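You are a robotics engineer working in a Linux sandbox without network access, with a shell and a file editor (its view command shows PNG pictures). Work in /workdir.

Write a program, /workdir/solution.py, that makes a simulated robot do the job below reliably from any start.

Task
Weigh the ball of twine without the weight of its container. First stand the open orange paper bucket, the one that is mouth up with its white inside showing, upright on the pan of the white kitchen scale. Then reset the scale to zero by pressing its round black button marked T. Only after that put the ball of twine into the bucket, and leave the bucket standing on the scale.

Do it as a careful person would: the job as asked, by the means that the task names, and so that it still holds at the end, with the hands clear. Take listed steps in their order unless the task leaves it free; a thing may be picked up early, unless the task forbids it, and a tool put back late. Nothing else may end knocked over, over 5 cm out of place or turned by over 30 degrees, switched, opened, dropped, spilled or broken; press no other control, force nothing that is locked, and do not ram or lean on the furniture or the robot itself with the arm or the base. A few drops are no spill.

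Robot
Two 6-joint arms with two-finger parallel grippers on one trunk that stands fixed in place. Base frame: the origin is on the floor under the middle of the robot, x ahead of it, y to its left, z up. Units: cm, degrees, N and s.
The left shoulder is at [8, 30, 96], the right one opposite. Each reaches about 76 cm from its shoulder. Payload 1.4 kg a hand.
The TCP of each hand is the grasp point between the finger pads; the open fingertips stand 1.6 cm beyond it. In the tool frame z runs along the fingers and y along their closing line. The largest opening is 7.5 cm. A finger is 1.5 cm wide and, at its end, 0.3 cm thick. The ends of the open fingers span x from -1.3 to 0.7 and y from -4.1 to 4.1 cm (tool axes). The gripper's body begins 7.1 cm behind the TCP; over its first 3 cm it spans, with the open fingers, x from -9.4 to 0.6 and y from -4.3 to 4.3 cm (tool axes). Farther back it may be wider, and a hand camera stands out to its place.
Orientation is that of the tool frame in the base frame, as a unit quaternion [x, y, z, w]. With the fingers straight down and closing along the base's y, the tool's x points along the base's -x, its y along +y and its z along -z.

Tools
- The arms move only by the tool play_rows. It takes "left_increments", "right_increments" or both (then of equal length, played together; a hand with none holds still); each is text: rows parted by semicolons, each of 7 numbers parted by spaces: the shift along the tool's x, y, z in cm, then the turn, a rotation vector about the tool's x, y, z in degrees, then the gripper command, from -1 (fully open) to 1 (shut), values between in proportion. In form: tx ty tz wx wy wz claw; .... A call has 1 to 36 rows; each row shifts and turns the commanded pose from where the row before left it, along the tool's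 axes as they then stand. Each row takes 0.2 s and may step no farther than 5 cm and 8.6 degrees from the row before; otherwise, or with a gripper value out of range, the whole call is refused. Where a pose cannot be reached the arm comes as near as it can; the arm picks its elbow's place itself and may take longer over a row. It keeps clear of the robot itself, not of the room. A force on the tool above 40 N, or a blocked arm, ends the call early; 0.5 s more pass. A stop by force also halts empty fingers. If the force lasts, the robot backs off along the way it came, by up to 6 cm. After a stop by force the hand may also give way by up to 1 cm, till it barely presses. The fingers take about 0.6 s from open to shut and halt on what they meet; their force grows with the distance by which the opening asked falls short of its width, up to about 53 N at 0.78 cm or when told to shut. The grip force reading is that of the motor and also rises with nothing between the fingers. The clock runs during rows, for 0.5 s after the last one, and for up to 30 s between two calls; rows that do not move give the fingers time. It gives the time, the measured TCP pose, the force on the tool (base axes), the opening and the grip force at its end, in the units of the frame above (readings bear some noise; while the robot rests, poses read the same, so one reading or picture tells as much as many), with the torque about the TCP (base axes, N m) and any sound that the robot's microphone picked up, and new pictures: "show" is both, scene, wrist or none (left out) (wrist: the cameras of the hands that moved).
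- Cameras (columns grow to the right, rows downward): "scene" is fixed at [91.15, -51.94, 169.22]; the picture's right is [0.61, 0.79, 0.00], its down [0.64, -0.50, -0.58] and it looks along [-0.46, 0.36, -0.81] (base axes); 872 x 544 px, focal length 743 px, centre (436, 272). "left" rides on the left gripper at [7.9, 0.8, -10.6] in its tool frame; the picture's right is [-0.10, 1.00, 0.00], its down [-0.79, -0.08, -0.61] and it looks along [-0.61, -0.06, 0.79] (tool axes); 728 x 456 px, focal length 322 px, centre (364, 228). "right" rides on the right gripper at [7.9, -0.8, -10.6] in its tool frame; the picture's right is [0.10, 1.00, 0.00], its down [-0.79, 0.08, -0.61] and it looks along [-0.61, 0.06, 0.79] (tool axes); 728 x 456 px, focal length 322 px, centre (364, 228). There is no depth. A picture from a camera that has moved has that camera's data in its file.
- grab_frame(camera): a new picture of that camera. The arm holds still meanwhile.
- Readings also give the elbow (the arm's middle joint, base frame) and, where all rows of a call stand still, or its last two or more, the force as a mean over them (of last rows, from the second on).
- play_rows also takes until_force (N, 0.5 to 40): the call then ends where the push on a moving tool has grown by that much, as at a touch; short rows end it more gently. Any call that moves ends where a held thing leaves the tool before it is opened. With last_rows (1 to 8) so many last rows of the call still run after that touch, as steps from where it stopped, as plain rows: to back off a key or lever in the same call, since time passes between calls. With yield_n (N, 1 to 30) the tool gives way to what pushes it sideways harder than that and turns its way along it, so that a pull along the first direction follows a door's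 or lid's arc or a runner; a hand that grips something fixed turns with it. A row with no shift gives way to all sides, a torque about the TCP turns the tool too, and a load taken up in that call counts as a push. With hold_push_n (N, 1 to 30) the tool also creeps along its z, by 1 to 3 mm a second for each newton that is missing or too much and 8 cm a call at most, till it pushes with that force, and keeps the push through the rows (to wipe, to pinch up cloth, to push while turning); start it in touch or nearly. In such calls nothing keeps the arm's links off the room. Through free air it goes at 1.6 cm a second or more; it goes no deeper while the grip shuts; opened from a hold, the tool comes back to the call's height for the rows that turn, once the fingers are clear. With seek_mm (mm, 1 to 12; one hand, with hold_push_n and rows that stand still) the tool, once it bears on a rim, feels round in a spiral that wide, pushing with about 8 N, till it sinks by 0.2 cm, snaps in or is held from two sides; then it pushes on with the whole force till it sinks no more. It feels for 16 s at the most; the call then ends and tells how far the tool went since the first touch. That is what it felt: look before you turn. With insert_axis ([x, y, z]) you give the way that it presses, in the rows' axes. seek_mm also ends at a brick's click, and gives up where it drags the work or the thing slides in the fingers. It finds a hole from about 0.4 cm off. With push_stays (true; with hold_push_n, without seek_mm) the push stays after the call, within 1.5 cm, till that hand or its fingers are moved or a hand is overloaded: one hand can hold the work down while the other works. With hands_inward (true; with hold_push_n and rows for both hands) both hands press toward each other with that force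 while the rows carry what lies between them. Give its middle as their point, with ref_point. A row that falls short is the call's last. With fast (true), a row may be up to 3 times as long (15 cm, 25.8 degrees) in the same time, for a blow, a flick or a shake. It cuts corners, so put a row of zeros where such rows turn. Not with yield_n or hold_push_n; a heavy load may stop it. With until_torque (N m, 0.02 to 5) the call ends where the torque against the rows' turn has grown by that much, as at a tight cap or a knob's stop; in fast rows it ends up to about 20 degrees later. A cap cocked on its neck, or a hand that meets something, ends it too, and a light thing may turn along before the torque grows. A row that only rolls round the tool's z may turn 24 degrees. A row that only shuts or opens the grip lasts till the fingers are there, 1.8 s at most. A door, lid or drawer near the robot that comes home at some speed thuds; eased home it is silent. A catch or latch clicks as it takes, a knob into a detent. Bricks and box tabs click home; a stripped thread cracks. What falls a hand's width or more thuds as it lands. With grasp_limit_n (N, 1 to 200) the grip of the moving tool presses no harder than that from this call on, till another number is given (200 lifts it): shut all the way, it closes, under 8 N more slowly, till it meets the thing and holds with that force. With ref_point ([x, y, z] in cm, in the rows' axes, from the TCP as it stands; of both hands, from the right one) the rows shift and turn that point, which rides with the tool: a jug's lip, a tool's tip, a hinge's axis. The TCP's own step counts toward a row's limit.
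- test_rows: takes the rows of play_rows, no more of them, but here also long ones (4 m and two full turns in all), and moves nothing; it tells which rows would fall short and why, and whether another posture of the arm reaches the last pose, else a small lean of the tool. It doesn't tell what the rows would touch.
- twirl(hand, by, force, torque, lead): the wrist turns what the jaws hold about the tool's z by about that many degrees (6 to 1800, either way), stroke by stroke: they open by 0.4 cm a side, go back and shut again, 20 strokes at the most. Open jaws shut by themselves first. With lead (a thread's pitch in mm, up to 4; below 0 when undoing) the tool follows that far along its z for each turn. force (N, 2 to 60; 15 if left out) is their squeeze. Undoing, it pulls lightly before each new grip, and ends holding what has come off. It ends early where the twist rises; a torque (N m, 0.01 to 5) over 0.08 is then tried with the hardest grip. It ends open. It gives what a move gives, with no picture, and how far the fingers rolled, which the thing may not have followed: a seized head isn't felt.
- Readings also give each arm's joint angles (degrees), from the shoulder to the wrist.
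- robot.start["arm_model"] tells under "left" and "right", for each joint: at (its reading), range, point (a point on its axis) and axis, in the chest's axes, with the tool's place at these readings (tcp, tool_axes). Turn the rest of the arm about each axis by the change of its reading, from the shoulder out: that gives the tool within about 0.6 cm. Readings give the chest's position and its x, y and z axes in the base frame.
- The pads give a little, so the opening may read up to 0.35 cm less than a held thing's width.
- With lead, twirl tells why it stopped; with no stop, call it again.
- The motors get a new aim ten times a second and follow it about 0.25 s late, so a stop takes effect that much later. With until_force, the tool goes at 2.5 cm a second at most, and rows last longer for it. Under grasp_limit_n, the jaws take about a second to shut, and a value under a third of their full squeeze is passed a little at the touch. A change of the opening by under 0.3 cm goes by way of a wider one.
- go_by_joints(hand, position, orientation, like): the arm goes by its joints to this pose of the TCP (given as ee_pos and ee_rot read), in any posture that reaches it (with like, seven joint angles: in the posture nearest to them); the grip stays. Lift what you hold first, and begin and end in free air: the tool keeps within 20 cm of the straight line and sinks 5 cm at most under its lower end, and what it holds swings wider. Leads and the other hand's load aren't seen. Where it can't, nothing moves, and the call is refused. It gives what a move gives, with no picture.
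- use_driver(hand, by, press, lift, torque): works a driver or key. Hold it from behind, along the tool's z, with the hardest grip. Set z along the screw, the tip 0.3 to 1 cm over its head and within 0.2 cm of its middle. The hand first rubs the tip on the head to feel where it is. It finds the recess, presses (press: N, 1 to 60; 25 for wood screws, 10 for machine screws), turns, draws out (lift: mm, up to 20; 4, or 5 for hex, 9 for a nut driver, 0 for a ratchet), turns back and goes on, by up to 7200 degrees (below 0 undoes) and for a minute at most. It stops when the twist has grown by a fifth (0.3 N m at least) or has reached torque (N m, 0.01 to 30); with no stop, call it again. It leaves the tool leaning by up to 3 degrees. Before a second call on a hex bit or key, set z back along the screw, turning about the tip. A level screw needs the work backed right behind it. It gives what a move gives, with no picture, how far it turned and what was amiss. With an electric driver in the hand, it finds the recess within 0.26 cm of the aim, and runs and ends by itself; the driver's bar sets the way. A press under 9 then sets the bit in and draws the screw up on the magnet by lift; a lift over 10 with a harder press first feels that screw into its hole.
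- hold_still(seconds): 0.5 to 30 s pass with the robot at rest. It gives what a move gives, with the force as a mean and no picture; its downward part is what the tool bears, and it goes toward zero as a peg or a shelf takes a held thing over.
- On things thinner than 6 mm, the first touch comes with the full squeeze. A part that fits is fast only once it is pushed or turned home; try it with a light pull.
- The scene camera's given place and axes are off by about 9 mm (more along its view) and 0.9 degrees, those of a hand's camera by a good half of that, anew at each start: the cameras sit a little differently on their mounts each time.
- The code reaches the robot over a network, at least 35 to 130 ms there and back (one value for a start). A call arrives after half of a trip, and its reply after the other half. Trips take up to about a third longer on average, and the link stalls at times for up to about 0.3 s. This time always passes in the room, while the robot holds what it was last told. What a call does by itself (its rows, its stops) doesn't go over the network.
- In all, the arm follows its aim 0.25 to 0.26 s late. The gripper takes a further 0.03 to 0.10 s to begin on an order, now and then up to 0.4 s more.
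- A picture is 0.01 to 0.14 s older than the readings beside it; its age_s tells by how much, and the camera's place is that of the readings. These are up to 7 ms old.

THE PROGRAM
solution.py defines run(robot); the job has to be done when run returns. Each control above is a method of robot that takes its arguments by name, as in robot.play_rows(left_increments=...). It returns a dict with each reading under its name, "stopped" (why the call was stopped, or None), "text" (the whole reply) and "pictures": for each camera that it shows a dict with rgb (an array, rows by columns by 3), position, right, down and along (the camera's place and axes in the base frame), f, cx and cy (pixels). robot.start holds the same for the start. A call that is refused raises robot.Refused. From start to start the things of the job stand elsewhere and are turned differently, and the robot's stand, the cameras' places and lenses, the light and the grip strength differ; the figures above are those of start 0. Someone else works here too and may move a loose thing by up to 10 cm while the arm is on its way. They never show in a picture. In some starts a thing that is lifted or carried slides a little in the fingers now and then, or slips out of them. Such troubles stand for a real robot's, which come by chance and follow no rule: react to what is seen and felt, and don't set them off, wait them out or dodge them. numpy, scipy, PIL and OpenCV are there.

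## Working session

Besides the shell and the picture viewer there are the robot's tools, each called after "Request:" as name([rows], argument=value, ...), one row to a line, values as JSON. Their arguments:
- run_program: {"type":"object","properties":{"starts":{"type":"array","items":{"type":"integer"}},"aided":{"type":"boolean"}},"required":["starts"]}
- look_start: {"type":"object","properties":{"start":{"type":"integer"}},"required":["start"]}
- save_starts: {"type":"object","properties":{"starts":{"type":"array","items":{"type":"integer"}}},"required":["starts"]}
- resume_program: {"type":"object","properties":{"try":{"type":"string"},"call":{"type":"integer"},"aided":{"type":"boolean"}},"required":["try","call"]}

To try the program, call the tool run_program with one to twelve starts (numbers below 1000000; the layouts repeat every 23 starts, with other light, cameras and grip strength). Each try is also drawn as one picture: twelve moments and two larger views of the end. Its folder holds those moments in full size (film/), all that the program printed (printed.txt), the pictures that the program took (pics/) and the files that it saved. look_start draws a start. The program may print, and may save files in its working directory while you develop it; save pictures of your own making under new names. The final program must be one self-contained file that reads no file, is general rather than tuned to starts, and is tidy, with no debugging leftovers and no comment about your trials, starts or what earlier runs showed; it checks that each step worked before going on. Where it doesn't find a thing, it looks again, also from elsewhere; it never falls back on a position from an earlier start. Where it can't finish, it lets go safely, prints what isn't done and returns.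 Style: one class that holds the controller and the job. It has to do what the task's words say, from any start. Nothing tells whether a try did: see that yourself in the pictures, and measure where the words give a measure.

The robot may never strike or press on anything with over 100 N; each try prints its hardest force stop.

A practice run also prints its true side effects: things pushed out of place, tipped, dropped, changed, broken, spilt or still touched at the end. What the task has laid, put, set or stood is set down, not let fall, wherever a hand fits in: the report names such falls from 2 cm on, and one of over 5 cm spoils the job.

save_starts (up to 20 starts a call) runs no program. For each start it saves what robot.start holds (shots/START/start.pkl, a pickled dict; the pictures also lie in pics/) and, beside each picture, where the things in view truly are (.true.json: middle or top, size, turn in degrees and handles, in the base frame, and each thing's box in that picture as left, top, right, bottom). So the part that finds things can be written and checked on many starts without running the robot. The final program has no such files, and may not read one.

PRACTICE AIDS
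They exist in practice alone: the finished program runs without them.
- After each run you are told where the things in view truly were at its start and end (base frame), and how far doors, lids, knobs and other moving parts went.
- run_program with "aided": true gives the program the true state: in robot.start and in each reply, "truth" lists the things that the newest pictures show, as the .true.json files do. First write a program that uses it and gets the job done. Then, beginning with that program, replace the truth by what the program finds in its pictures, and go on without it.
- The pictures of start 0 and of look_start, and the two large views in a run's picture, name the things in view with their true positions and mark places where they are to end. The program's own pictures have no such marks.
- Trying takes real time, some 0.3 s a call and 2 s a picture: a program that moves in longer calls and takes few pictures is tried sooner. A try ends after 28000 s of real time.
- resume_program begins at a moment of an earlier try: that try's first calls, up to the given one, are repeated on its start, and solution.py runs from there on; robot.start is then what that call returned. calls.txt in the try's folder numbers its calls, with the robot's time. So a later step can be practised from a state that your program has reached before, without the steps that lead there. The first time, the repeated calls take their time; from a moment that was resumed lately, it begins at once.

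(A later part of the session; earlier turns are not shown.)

View /workdir/dev/m0.jpg

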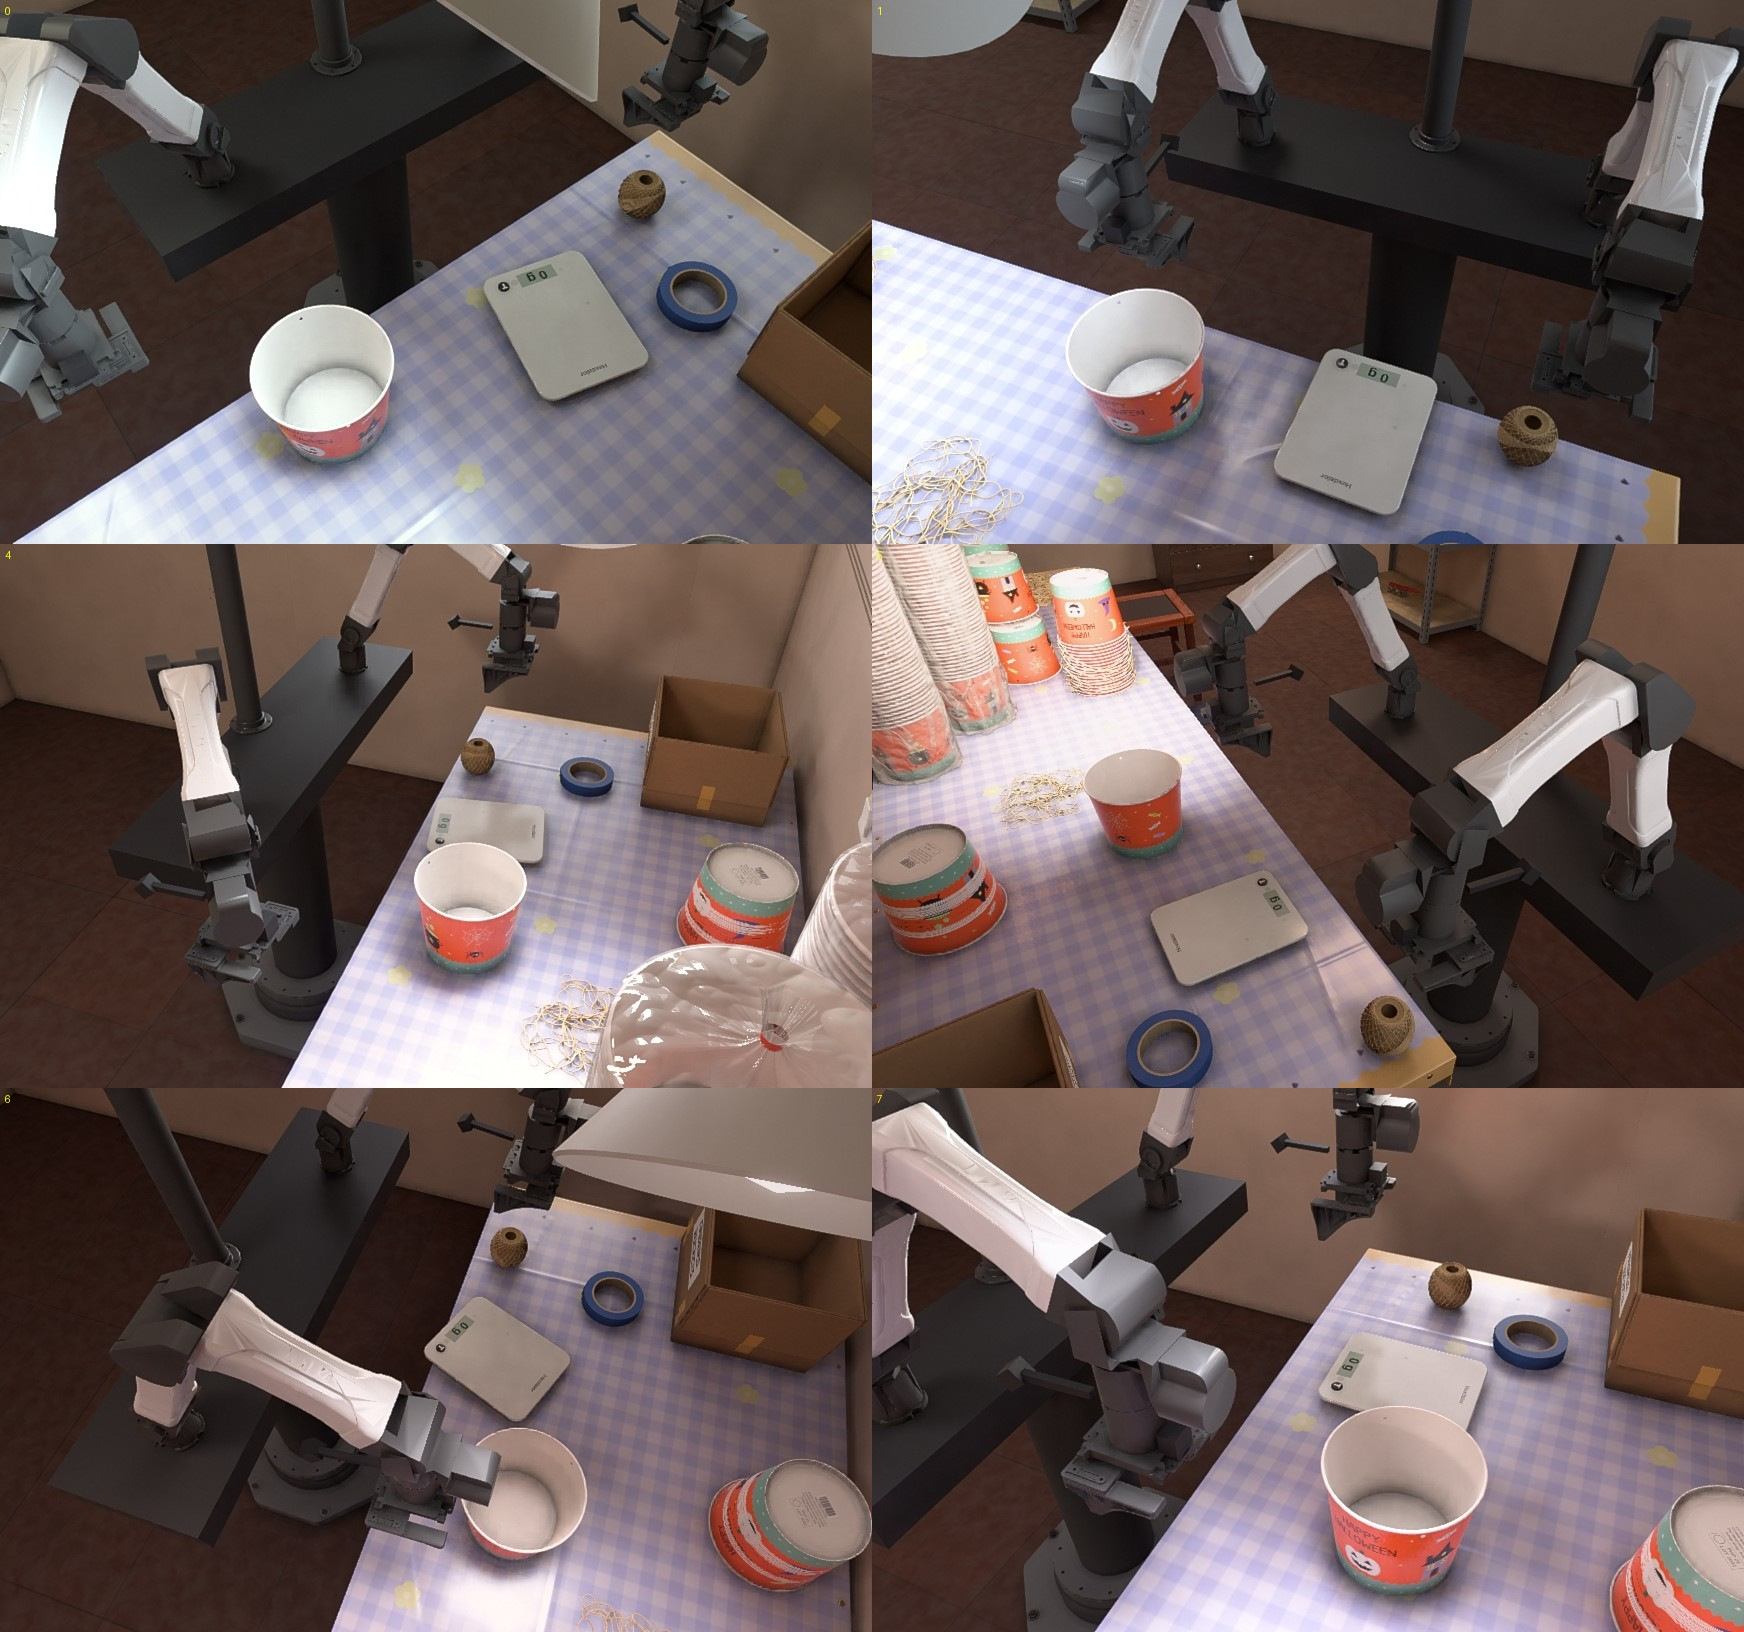

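View /workdir/dev/m1.jpg

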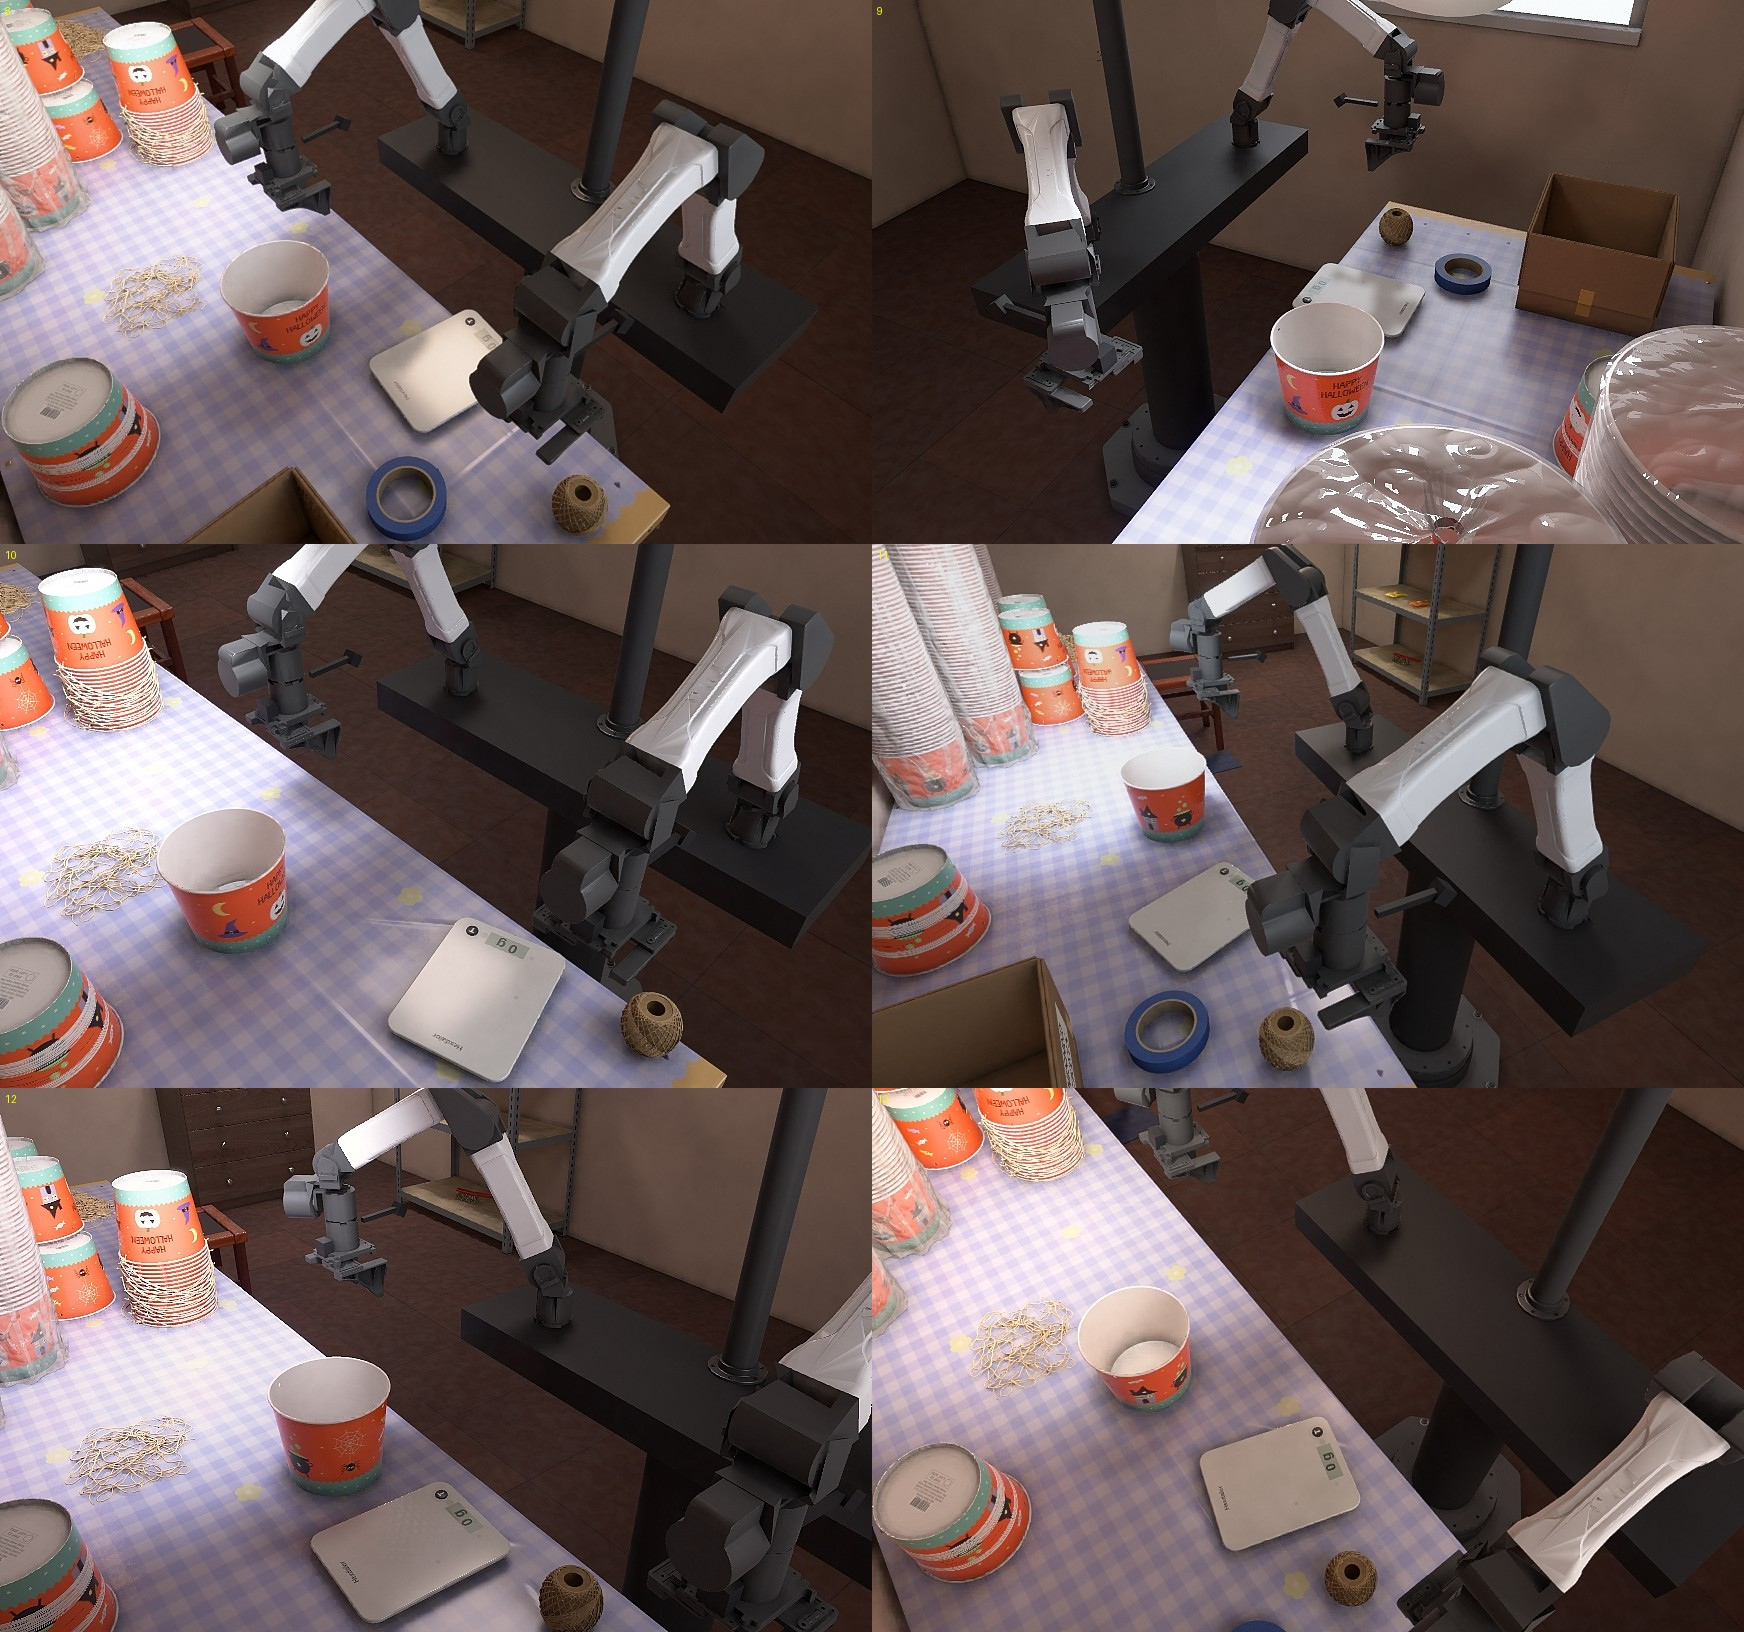

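View /workdir/dev/m2.jpg

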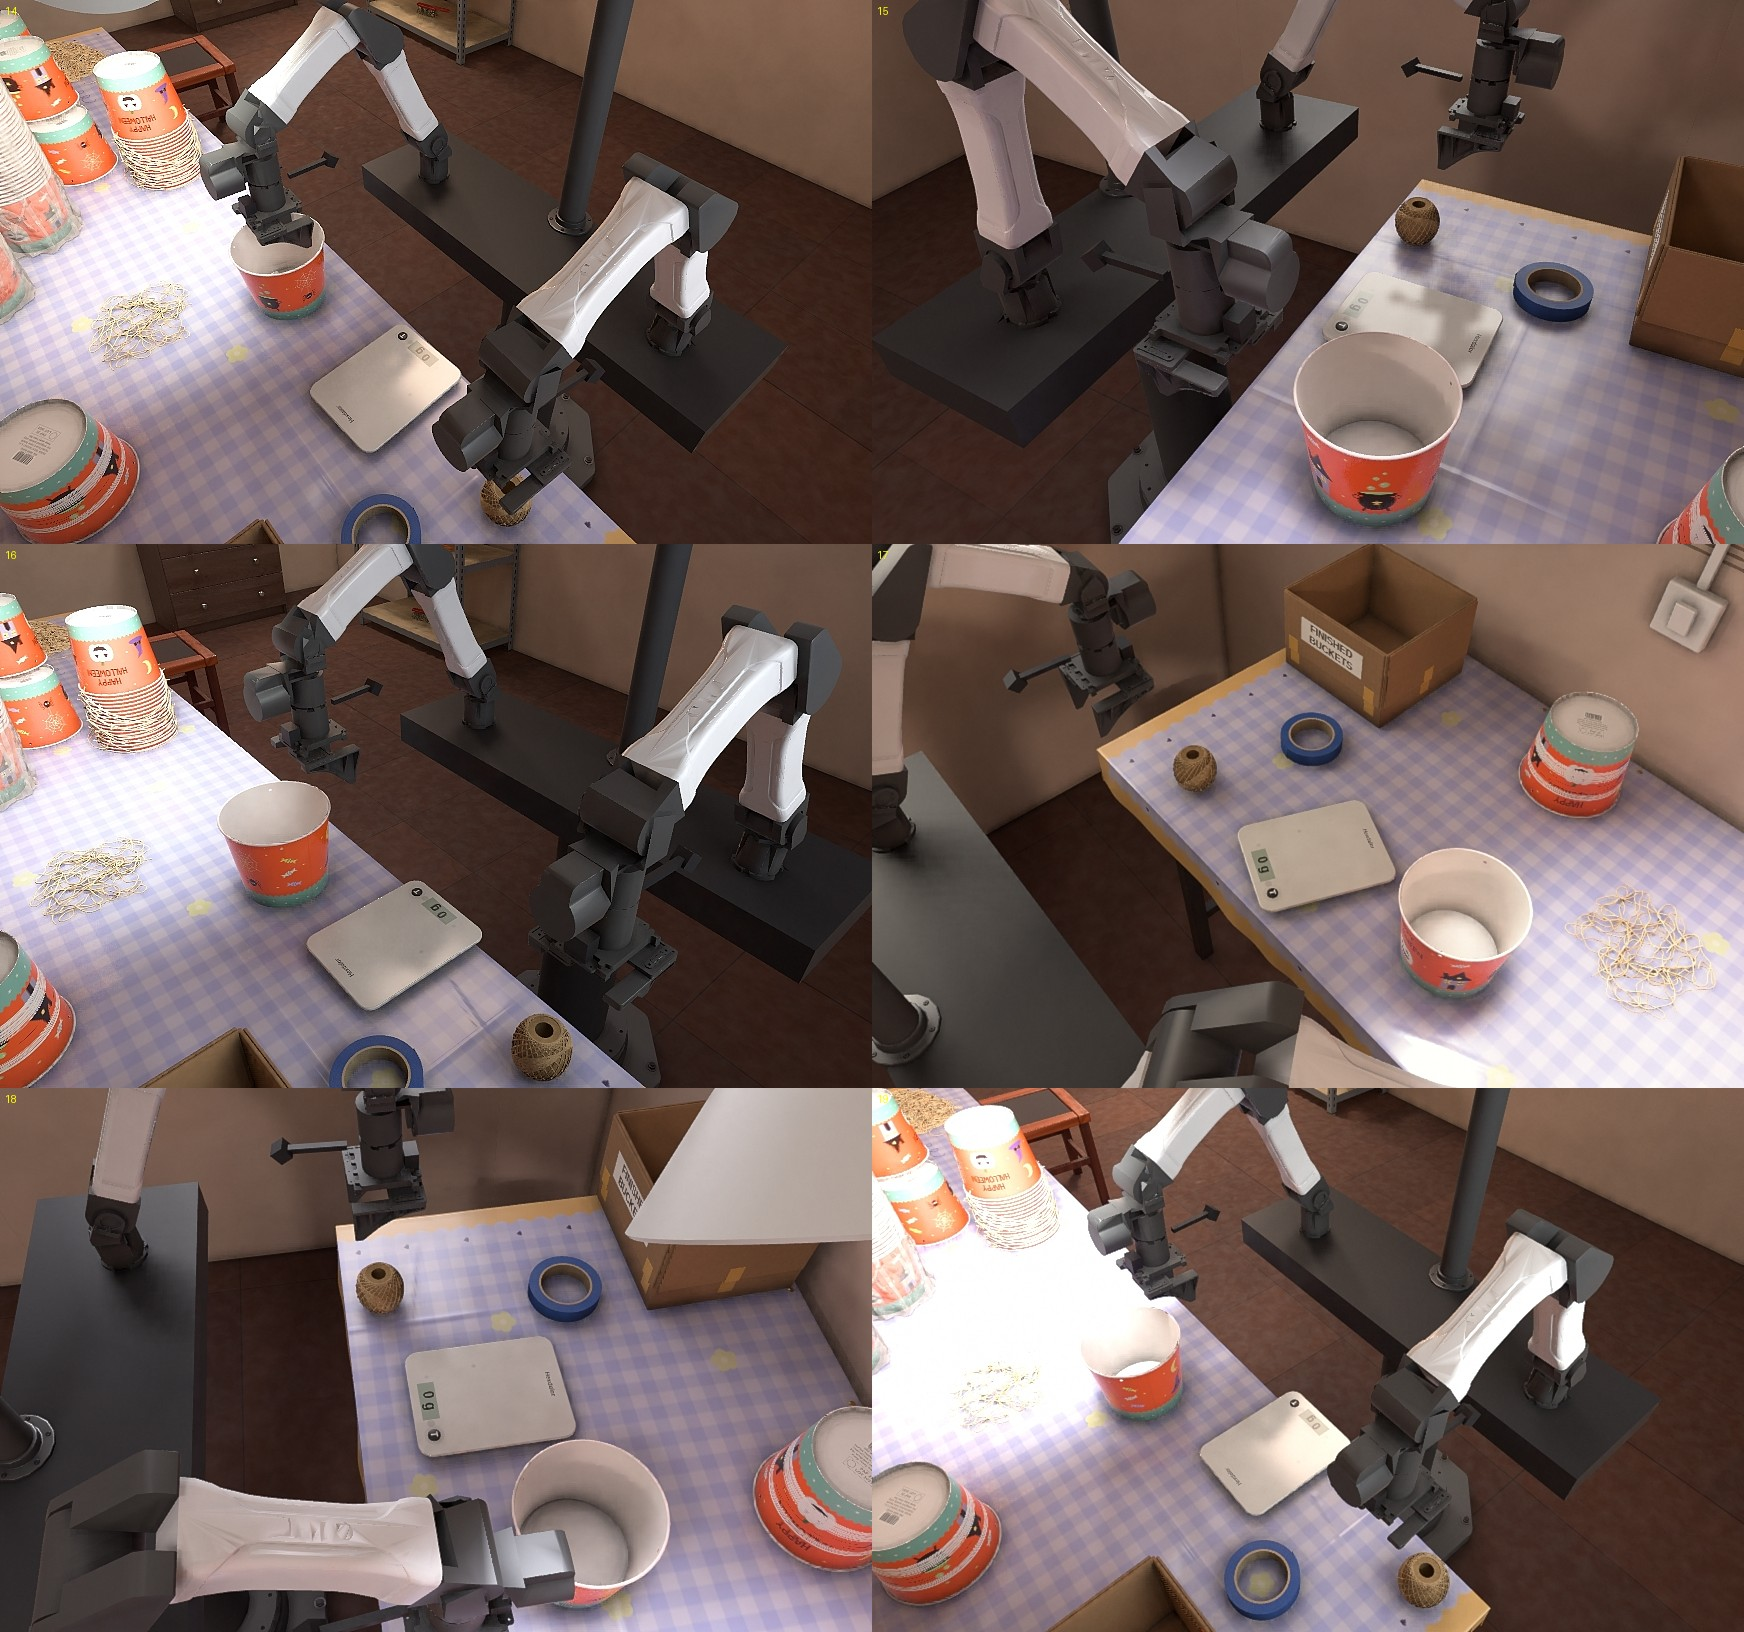

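View /workdir/dev/m3.jpg

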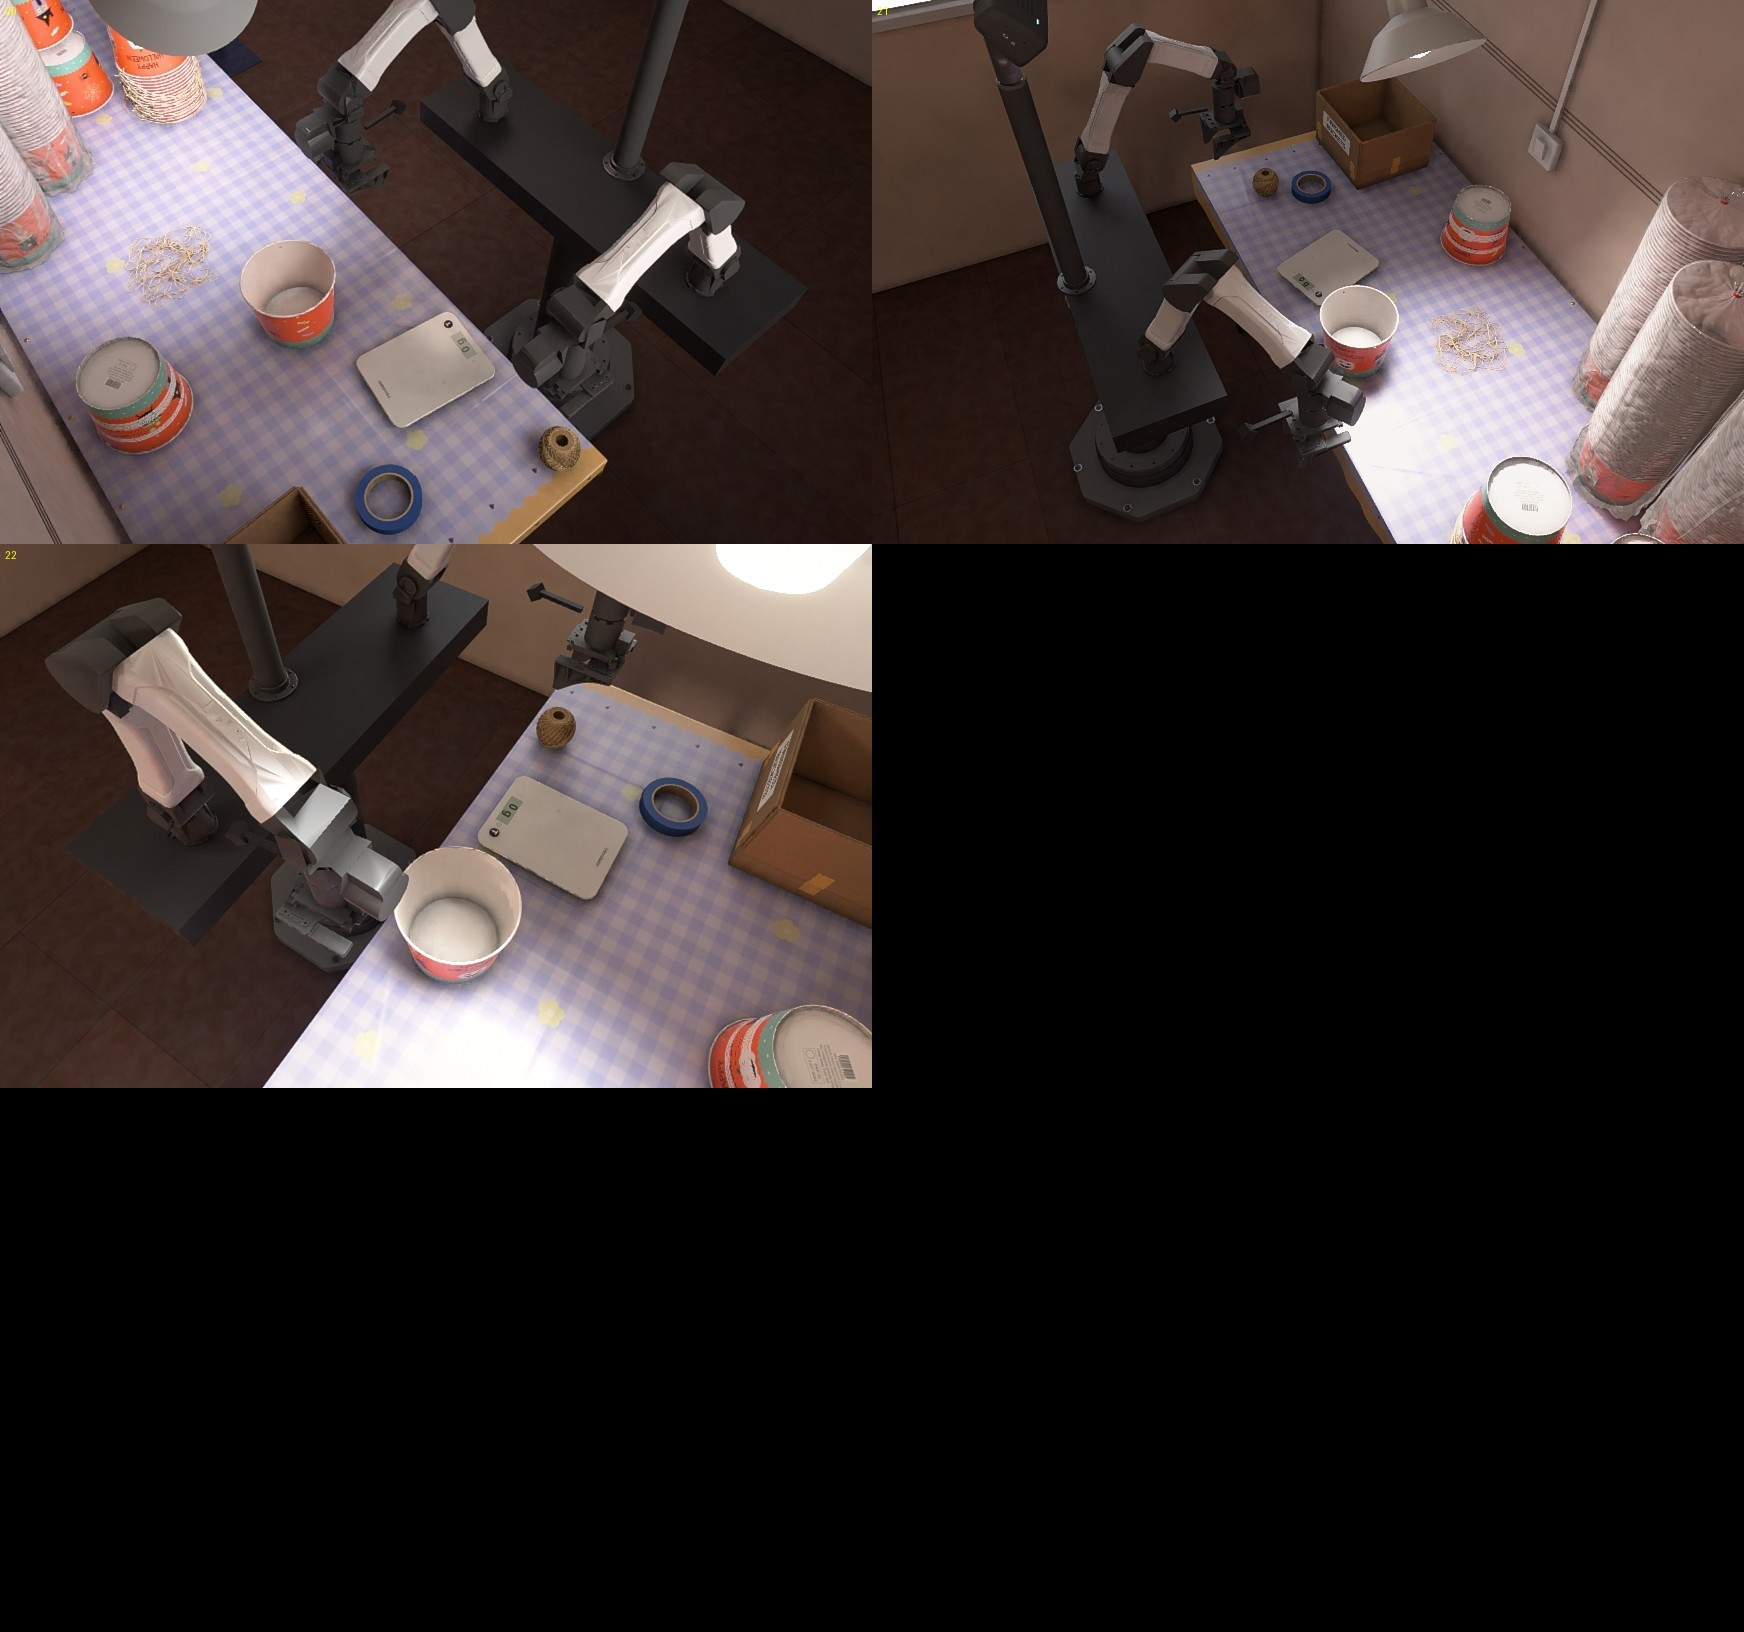

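```bash
cd /workdir; cat > dev/crop.py <<'E'
import json,pickle,os,numpy as np,cv2
def crops(name,cam,ss,size=300,pad=15):
    out=[]
    for s in ss:
        d=pickle.load(open(f'shots/{s}/start.pkl','rb'))
        for t in json.load(open(f'shots/{s}/pics/000_{cam}.true.json'))['things']:
            if t['name']==name and 'box' in t:
                l,tp,r,b=t['box']; c=((l+r)/2,(tp+b)/2); w=max(r-l,b-tp)+2*pad
                im=cv2.getRectSubPix(d['pictures'][cam]['rgb'],(int(w),int(w)),c)
                out.append(cv2.resize(im,(size,size),interpolation=cv2.INTER_CUBIC))
    return out
a=crops('ball of twine','left',[0,1,5,14,16,11,20],400)[:3]
b=crops('kitchen scale','scene',[0,1,10],400,0)
cv2.imwrite('dev/c.jpg',np.vstack([np.hstack(a),np.hstack(b)])[...,::-1])
E
python3 dev/crop.py
```

```text
(no output)
```

View /workdir/dev/c.jpg

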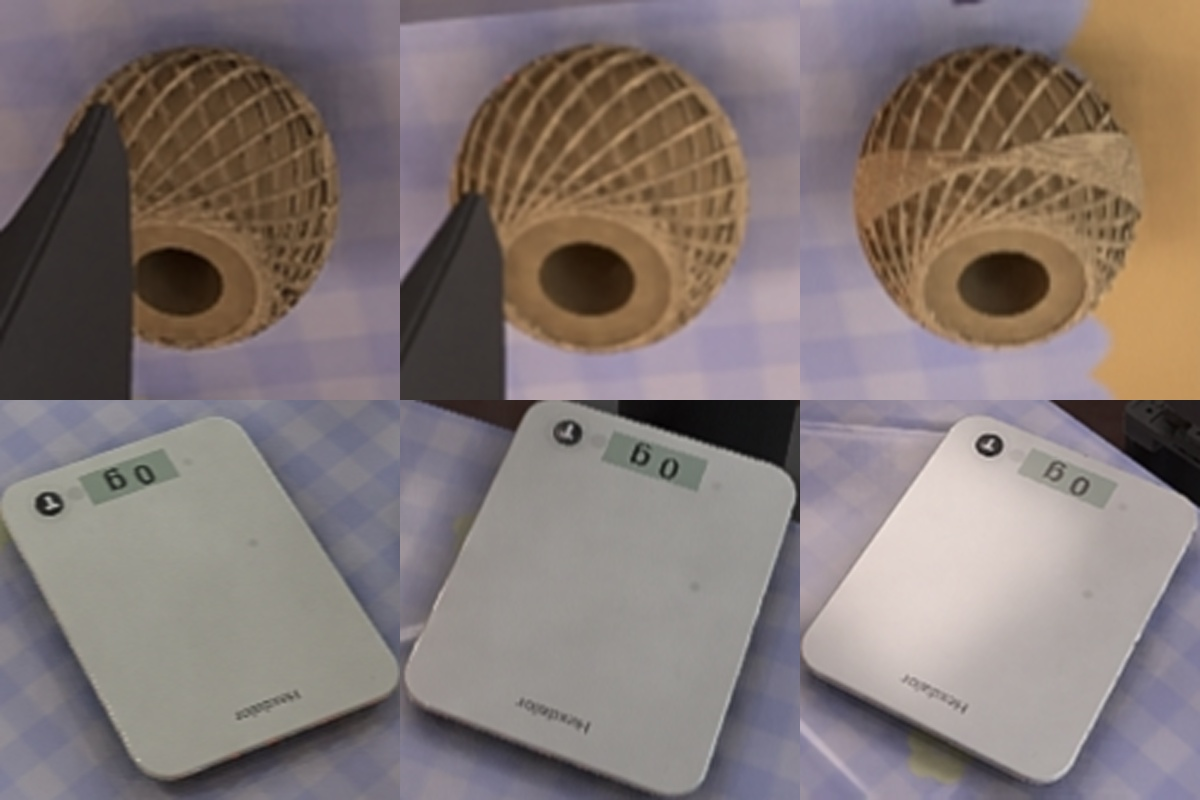

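```bash
cd /workdir; cat > dev/base.py <<'E'
import numpy as np, pickle, os
from scipy.spatial.transform import Rotation as Rot
DOWN=np.diag([-1.,1,-1])
def rz(a): return Rot.from_euler('z',a,degrees=True).as_matrix()
def ry(a): return Rot.from_euler('y',a,degrees=True).as_matrix()
def rx(a): return Rot.from_euler('x',a,degrees=True).as_matrix()
class X:
    def __init__(s,robot):
        s.r=robot; s.last=robot.start; s.log=[]; s.truth={}
        s.cmd={h:s.pose(h) for h in('left','right')}; s.claw={'left':-1,'right':-1}
        s.note(robot.start,'start')
    def note(s,res,tag):
        s.last=res if 'left_ee_pos' in res else s.last
        for t in res.get('truth',[]) if isinstance(res.get('truth',[]),list) else res['truth'].get('things',[]): s.truth[t['name']]=t
        s.log.append((tag,res))
    def pose(s,h): return np.array(s.last[h+'_ee_pos'],float),Rot.from_quat(s.last[h+'_ee_rot']).as_matrix()
    def move(s,h,p=None,R=None,claw=None,step=3.,tag='',still=0,**kw):
        p0,R0=s.cmd[h]
        p=p0 if p is None else np.array(p,float); R=R0 if R is None else R
        if claw is not None: s.claw[h]=claw
        w=Rot.from_matrix(R0.T@R).as_rotvec(degrees=True)
        n=max(1,int(np.ceil(max(np.linalg.norm(p-p0)/step,np.linalg.norm(w)/7))))
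        rows=[];Rk=R0
        for k in range(n):
            d=Rk.T@(p-p0)/n; rows.append([*d,*(w/n),s.claw[h]]); Rk=Rk@Rot.from_rotvec(w/n,degrees=True).as_matrix()
        rows+=[[0]*6+[s.claw[h]]]*still
        res=s.r.play_rows(**{h+'_increments':';'.join(' '.join(f'{v:.4f}' for v in r) for r in rows)},**kw)
        s.note(res,tag); s.cmd[h]=(p,R)
        pm,Rm=s.pose(h)
        print(tag,h,'t',res['t'],'cmd',p.round(2),'err',(pm-p).round(2),'rot',Rot.from_matrix(Rm@R.T).as_rotvec(degrees=True).round(1),'F',res[h+'_force'],'gap',res[h+'_finger_gap'],res[h+'_grasp_force'],res['stopped'],res[h+'_joint angles'],[ (k,res[k]) for k in res if 'sound' in k])
        if res['stopped']: s.cmd[h]=(pm,R); print(res['text'])
        return res
    def grab(s,c,tag=''):
        res=s.r.grab_frame(camera=c); s.note(res,tag); return res
    def save(s): pickle.dump(s.log,open('log.pkl','wb'))
E
cat > dev/e1.py <<'E'
def run(robot):
    x=X(robot)
    print(os.getcwd(), os.path.exists('/workdir/dev'), [a for a in dir(robot) if a[0]!='_'])
    print(robot.start['truth'].__class__)
    B=np.array(x.truth['ball of twine']['centre']); S=np.array(x.truth['kitchen scale']['centre']); K=np.array(x.truth['blank bucket']['centre'])
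    r=x.move('left',tag='zero'); print(r['text'], r.keys())
    x.move('left',tag='zero')
    x.move('left',[39.8,30,100],DOWN,tag='up',show='wrist')
    x.move('left',tag='zero'); x.move('left',tag='zero'); x.move('left',tag='zero',still=4)
    x.move('left',[B[0],B[1],95],DOWN,tag='over',show='wrist')
    x.move('left',[B[0],B[1],88],DOWN,tag='over',show='wrist')
    x.move('left',[B[0],B[1],85],DOWN,claw=1,still=3,tag='over',show='both')
    for k in range(3):
        e=np.array([B[0],B[1],85])-x.pose('left')[0]
        x.move('left',x.cmd['left'][0]+e,tag='corr')
    r=x.grab('left'); print(r['text'],r.keys())
    x.move('left',x.cmd['left'][0]-[0,0,5],step=.5,until_force=5,tag='probe',show='both')
    x.move('left',[B[0],B[1],95],DOWN,claw=-1,tag='up',show='wrist')
    x.move('left',[S[0]-15,S[1]+10,102],DOWN,tag='scale',show='wrist')
    x.move('left',[S[0]-15,S[1]+10,102],ry(15)@DOWN,tag='scale',show='wrist')
    x.move('left',[S[0]-15,30,100],DOWN,tag='park')
    p=x.pose('right')[0]
    x.move('right',[p[0],p[1],102],tag='up',show='wrist')
    x.move('right',[K[0]-8,K[1],104],DOWN,tag='bucket',show='wrist')
    x.move('right',[K[0],K[1]-8.3,96],DOWN,tag='bucket',show='both')
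    x.save()
E
cat dev/base.py dev/e1.py > solution.py
```

```text
(no output)
```

Request:
run_program(starts=[1], aided=true)

```text
start 1: the program ran to its end; ended at 25 s after 21 calls; force stops 0; side effects: ball is still touched; picture: runs/003_start1/film.png
truly, at the start (base frame, cm): blank bucket middle [56.3, -23.5, 82.2], turned 4.0 degrees; kitchen scale middle [50.1, 5.0, 75.9], turned -90.0 degrees; kitchen scale tare button middle [41.5, -0.5, 76.9], slid to -0.0 (shut 0.0, open 0.2); ball of twine middle [44.9, 26.3, 78.6], turned -101.0 degrees; masking tape middle [65.6, 22.0, 76.2], turned -90.0 degrees; twine length middle [77.9, -36.8, 75.1]; twine length middle [78.0, -38.6, 75.4]; twine length middle [76.5, -44.3, 75.3]; twine length middle [77.1, -44.4, 75.6]; twine length middle [77.2, -43.8, 75.1]; twine length middle [79.7, -40.5, 75.4]; twine length middle [80.4, -38.5, 75.2]; twine length middle [78.9, -47.1, 75.2]
truly, at the end (base frame, cm): blank bucket middle [56.3, -23.5, 82.2], turned 4.0 degrees; kitchen scale middle [50.1, 5.0, 75.9], turned -90.0 degrees; kitchen scale tare button middle [41.5, -0.5, 76.9], slid to -0.0 (shut 0.0, open 0.2); ball of twine middle [36.8, 30.6, 94.2], turned -99.0 degrees; twine length middle [76.5, -44.3, 75.3]; twine length middle [77.1, -44.4, 75.6]; twine length middle [78.0, -38.6, 75.4]; twine length middle [77.2, -43.8, 75.1]; twine length middle [77.9, -36.8, 75.1]; twine length middle [79.7, -40.5, 75.4]; twine length middle [78.9, -47.1, 75.2]; twine length middle [80.4, -38.5, 75.2]; twine length middle [81.5, -41.9, 75.6]; masking tape middle [65.6, 22.0, 76.2], turned -90.0 degrees; twine length middle [81.7, -39.0, 75.2]; twine length middle [83.8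, -39.8, 75.3]
truly, parts that move: kitchen scale tare button slides from 0 (shut) to 2 (open) mm: -0 at the start, -0 to -0 on the way, -0 at the end
4, 59.0, 90.0, 4.7] []
taken dict_keys(['stopped', 'text', 'taken', 'truth', 'pictures'])
probe left t 14.1 cmd [44.78 26.23 79.68] err [0.08 0.16 3.58] rot [ 0.  -0.3 -0.1] F [-1.6, -0.6, 0.5] gap 0.0 45.6 stopped in row 6 (left hand): the force on the tool changed by as much as was asked; the commanded pose now lies on the row's line, as far along as the tool got [4.8, 41.5, 0.0, 81.8, 56.3, 90.0, 4.8] []
t: 14.1
left_ee_pos: [44.86, 26.39, 83.26]
left_ee_rot: [0.001, 1.0, 0.0, 0.003]
left_force: [-1.6, -0.6, 0.5]
left_wrist_torque: [-0.01, 0.01, -0.01]
left_finger_gap: 0.0
left_grasp_force: 45.6
left_joint angles: [4.8, 41.5, 0.0, 81.8, 56.3, 90.0, 4.8]
left_elbow: [25.51, 28.21, 115.76]
right_ee_pos: [39.39, -29.96, 88.42]
right_ee_rot: [-0.006, 1.0, -0.003, -0.007]
right_force: [0.5, 0.0, -0.7]
right_wrist_torque: [0.0, -0.04, -0.01]
right_finger_gap: 7.49
right_grasp_force: 0.1
right_joint angles: [0.3, 26.9, 0.0, 93.4, 60.6, 90.4, -0.4]
right_elbow: [19.77, -29.96, 119.53]
left joints allow a turn about the tool's z of: [120.0, -110.0]
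chest position: [0.0, 0.02, 96.01]
chest axes: [[1.0, 0.0, 0.0], [0.0, 1.0, 0.0], [0.0, 0.0, 1.0]]
stopped in row 6 (left hand): the force on the tool changed by as much as was asked; the commanded pose now lies on the row's line, as far along as the tool got
up left t 16.0 cmd [44.9 26.3 95. ] err [ 0.03  0.09 -0.77] rot [0.  0.9 0.1] F [-6.0, -0.3, -3.4] gap 1.01 0.1 None [4.7, 39.2, 0.0, 60.6, 81.1, 89.9, 4.8] []
scale left t 18.1 cmd [ 35.1  15.  102. ] err [ 0.57  0.54 -0.97] rot [0.  0.1 0. ] F [8.2, -3.3, 1.8] gap 1.02 0.0 None [23.0, 22.9, 0.0, 70.0, 87.2, 89.9, 23.0] []
scale left t 19.0 cmd [ 35.1  15.  102. ] err [ 0.56  0.66 -0.98] rot [ -0.1 -14.5   0.2] F [4.3, -2.8, 0.9] gap 1.02 0.1 None [22.7, 22.9, 0.0, 70.1, 87.3, 89.8, 23.0] []
park left t 20.8 cmd [ 35.1  30.  100. ] err [ 0.89  0.56 -1.01] rot [  0.  -13.7   0.1] F [2.9, 1.0, 0.5] gap 1.03 0.0 None [-1.0, 3.0, 0.0, 98.5, 64.9, 89.8, -0.9] []
up right t 22.5 cmd [ 39.4  -29.95 102.  ] err [-0.3   0.03 -1.64] rot [-0.1  0.6 -0. ] F [-3.0, -0.1, -3.4] gap 7.49 0.0 None [0.4, 25.3, 0.0, 68.4, 87.7, 90.4, -0.4] []
bucket right t 23.3 cmd [ 48.3 -23.5 104. ] err [-8.57 -6.07 -3.13] rot [-0.5 -0.1  0.8] F [-5.4, -1.1, -3.4] gap 7.49 0.1 None [0.9, 25.6, 0.0, 66.5, 87.8, 90.4, 0.1] []
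bucket right t 25.3 cmd [ 56.3 -31.8  96. ] err [-8.55 -5.66 -2.91] rot [-0.5  0.5  0.5] F [-7.3, 1.5, -2.2] gap 7.49 0.0 None [-8.9, 49.1, 0.0, 46.0, 85.2, 90.5, -9.4] []
```

```bash
cd /workdir; ls -R runs | head -70; head -c 3500 runs/003_start1/printed.txt; cat runs/003_start1/calls.txt | cut -c1-200 | head -30
```

```text
runs:
003_start1

runs/003_start1:
calls.txt
film
film.png
log.pkl
pics
printed.txt
solution.py

runs/003_start1/film:
00_0s.png
01_6s.png
02_6s.png
03_10s.png
04_10s.png
05_14s.png
06_14s.png
07_21s.png
08_21s.png
09_25s.png
10_25s.png
11_25s.png

runs/003_start1/pics:
000_left.json
000_left.png
000_right.json
000_right.png
000_scene.json
000_scene.png
003_left.json
003_left.png
008_left.json
008_left.png
009_left.json
009_left.png
010_left.json
010_left.png
010_scene.json
010_scene.png
014_left.json
014_left.png
015_left.json
015_left.png
015_scene.json
015_scene.png
016_left.json
016_left.png
017_left.json
017_left.png
018_left.json
018_left.png
021_right.json
021_right.png
022_right.json
022_right.png
023_right.json
023_right.png
023_scene.json
023_scene.png
/workdir/runs/003_start1 True ['Refused', 'start']
<class 'list'>
zero left t 0.8 cmd [39.77 30.25 88.52] err [0.01 0.02 0.01] rot [-0.  -0.   0.1] F [0.3, 0.6, 1.2] gap 7.51 0.0 None [-0.3, 26.7, 0.0, 93.2, 59.8, 90.2, -0.3] []
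t: 0.8
left_ee_pos: [39.78, 30.27, 88.53]
left_ee_rot: [-0.001, 1.0, 0.002, 0.002]
left_force: [0.3, 0.6, 1.2]
left_mean force: [-0.58, 0.26, 0.31]
left_wrist_torque: [0.0, -0.01, 0.0]
left_finger_gap: 7.51
left_grasp_force: 0.0
left_joint angles: [-0.3, 26.7, 0.0, 93.2, 59.8, 90.2, -0.3]
left_elbow: [20.12, 29.99, 119.57]
right_ee_pos: [39.39, -29.96, 88.42]
right_ee_rot: [-0.006, 1.0, -0.003, -0.007]
right_force: [0.9, -0.1, -0.1]
right_mean force: [-0.33, -0.02, 0.15]
right_wrist_torque: [0.03, -0.03, 0.01]
right_finger_gap: 7.49
right_grasp_force: 0.1
right_joint angles: [0.3, 26.9, 0.0, 93.4, 60.6, 90.4, -0.4]
right_elbow: [19.77, -29.96, 119.53]
left joints allow a turn about the tool's z of: [120.0, -120.0]
chest position: [0.0, 0.02, 96.01]
chest axes: [[1.0, 0.0, 0.0], [0.0, 1.0, 0.0], [0.0, 0.0, 1.0]] dict_keys(['stopped', 'text', 't', 'left_ee_pos', 'left_ee_rot', 'left_force', 'left_mean force', 'left_wrist_torque', 'left_finger_gap', 'left_grasp_force', 'left_joint angles', 'left_elbow', 'right_ee_pos', 'right_ee_rot', 'right_force', 'right_mean force', 'right_wrist_torque', 'right_finger_gap', 'right_grasp_force', 'right_joint angles', 'right_elbow', "left joints allow a turn about the tool's z of", 'chest position', 'chest axes', 'truth', 'pictures'])
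zero left t 1.6 cmd [39.77 30.25 88.52] err [0.01 0.02 0.  ] rot [-0.  -0.   0.1] F [-0.6, 0.6, 0.0] gap 7.51 0.0 None [-0.3, 26.7, 0.0, 93.2, 59.8, 90.2, -0.3] []
up left t 3.0 cmd [ 39.8  30.  100. ] err [-0.09  0.16 -0.03] rot [ 0.1 -0.2  0. ] F [-7.7, 0.2, -3.2] gap 7.51 0.0 None [-0.2, 25.0, 0.0, 69.4, 85.4, 90.1, -0.2] []
zero left t 3.8 cmd [ 39.8  30.  100. ] err [-0.08  0.18 -0.01] rot [ 0.1 -0.2  0. ] F [-4.3, -0.1, -1.7] gap 7.51 0.0 None [-0.2, 24.9, 0.0, 69.4, 85.4, 90.1, -0.2] []
zero left t 4.5 cmd [ 39.8  30.  100. ] err [-0.08  0.18 -0.01] rot [ 0.1 -0.2  0. ] F [-4.0, 0.7, -2.7] gap 7.51 0.0 None [-0.2, 24.9, 0.0, 69.4, 85.4, 90.1, -0.2] []
zero left t 6.1 cmd [ 39.8  30.  100. ] err [-0.07  0.18 -0.01] rot [ 0.1 -0.2  0. ] F [-3.6, 0.4, -2.4] gap 7.51 0.2 None [-0.2, 25.0, 0.0, 69.4, 85.4, 90.1, -0.2] []
over left t 7.3 cmd [44.9 26.3 95. ] err [-0.26  0.36  0.24] rot [ 0.1  0.  -0.1] F [-7.4, 1.8, -2.5] gap 7.51 0.1 None [4.4, 37.4, 0.0, 61.1, 81.5, 90.1, 4.4] []
over left t 8.4 cmd [44.9 26.3 88. ] err [0.18 0.12 0.53] rot [ 0.  -0.8 -0.1] F [-0.2, 0.2, 0.8] gap 7.51 0.1 None [4.7, 38.3, 0.0, 74.7, 66.1, 90.0, 4.7] []
over left t 9.8 cmd [44.9 26.3 85. ] err [ 0.07 -0.01  0.39] rot [ 0.  -0.5 -0.1] F [-1.8, 0.9, 1.0] gap 0.0 46.0 None [4.9, 40.1, 0.0, 79.2, 60.2, 90.0, 4.8] []
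corr left t 10.6 cmd [44.83 26.31 84.61] err [0.21 0.01 0.53] rot [-0.1 -0.8 -0.1] F [0.1, 0.9, 2.1] gap 0.0 45.2 None [4.9, 40.2, 0.0, 79.6, 59.5, 90.0, 4.7] []
corr left t 11.4 cmd [44.69 26.29 84.47] err [0.12 0.07 0.32] rot [ 0.  -0.5 -0.1] F [1.5, 0.6, 0.9] gap 0.0 45.0 None [4.8, 40.1, 0.0, 80.4, 59.0, 90.0, 4.7] []
corr left t 12.2 cmd [44.78 26.23 84.68] err [0.01 0.13 0.12] rot [ 0.  -0.3 -0.1] F [-2.6, 0.5, 0.2] gap 0.0 45.5 None [4.9, 40.2, 0.0, 80.4, 59.0, 90.0, 4.7] []
taken dict_keys(['stopped', 'text', 'taken', 'truth', 'pictures'])
probe left t 14.1 cmd [44.78 26.23 79.68] err [0.08 0.16 3.58] rot [ 0.  -0.3 -0.1] F [-1.6, -0.6, 0.5] gap 0.01 0.8 s play_rows
2 1.6 s play_rows
3 3.0 s play_rows
4 3.8 s play_rows
5 4.5 s play_rows
6 6.1 s play_rows
7 7.3 s play_rows
8 8.4 s play_rows
9 9.8 s play_rows
10 10.6 s play_rows
11 11.4 s play_rows
12 12.2 s play_rows
13 12.2 s grab_frame
14 14.1 s play_rows
15 16.0 s play_rows
16 18.1 s play_rows
17 19.0 s play_rows
18 20.8 s play_rows
19 22.5 s play_rows
20 23.3 s play_rows
21 25.3 s play_rows
```

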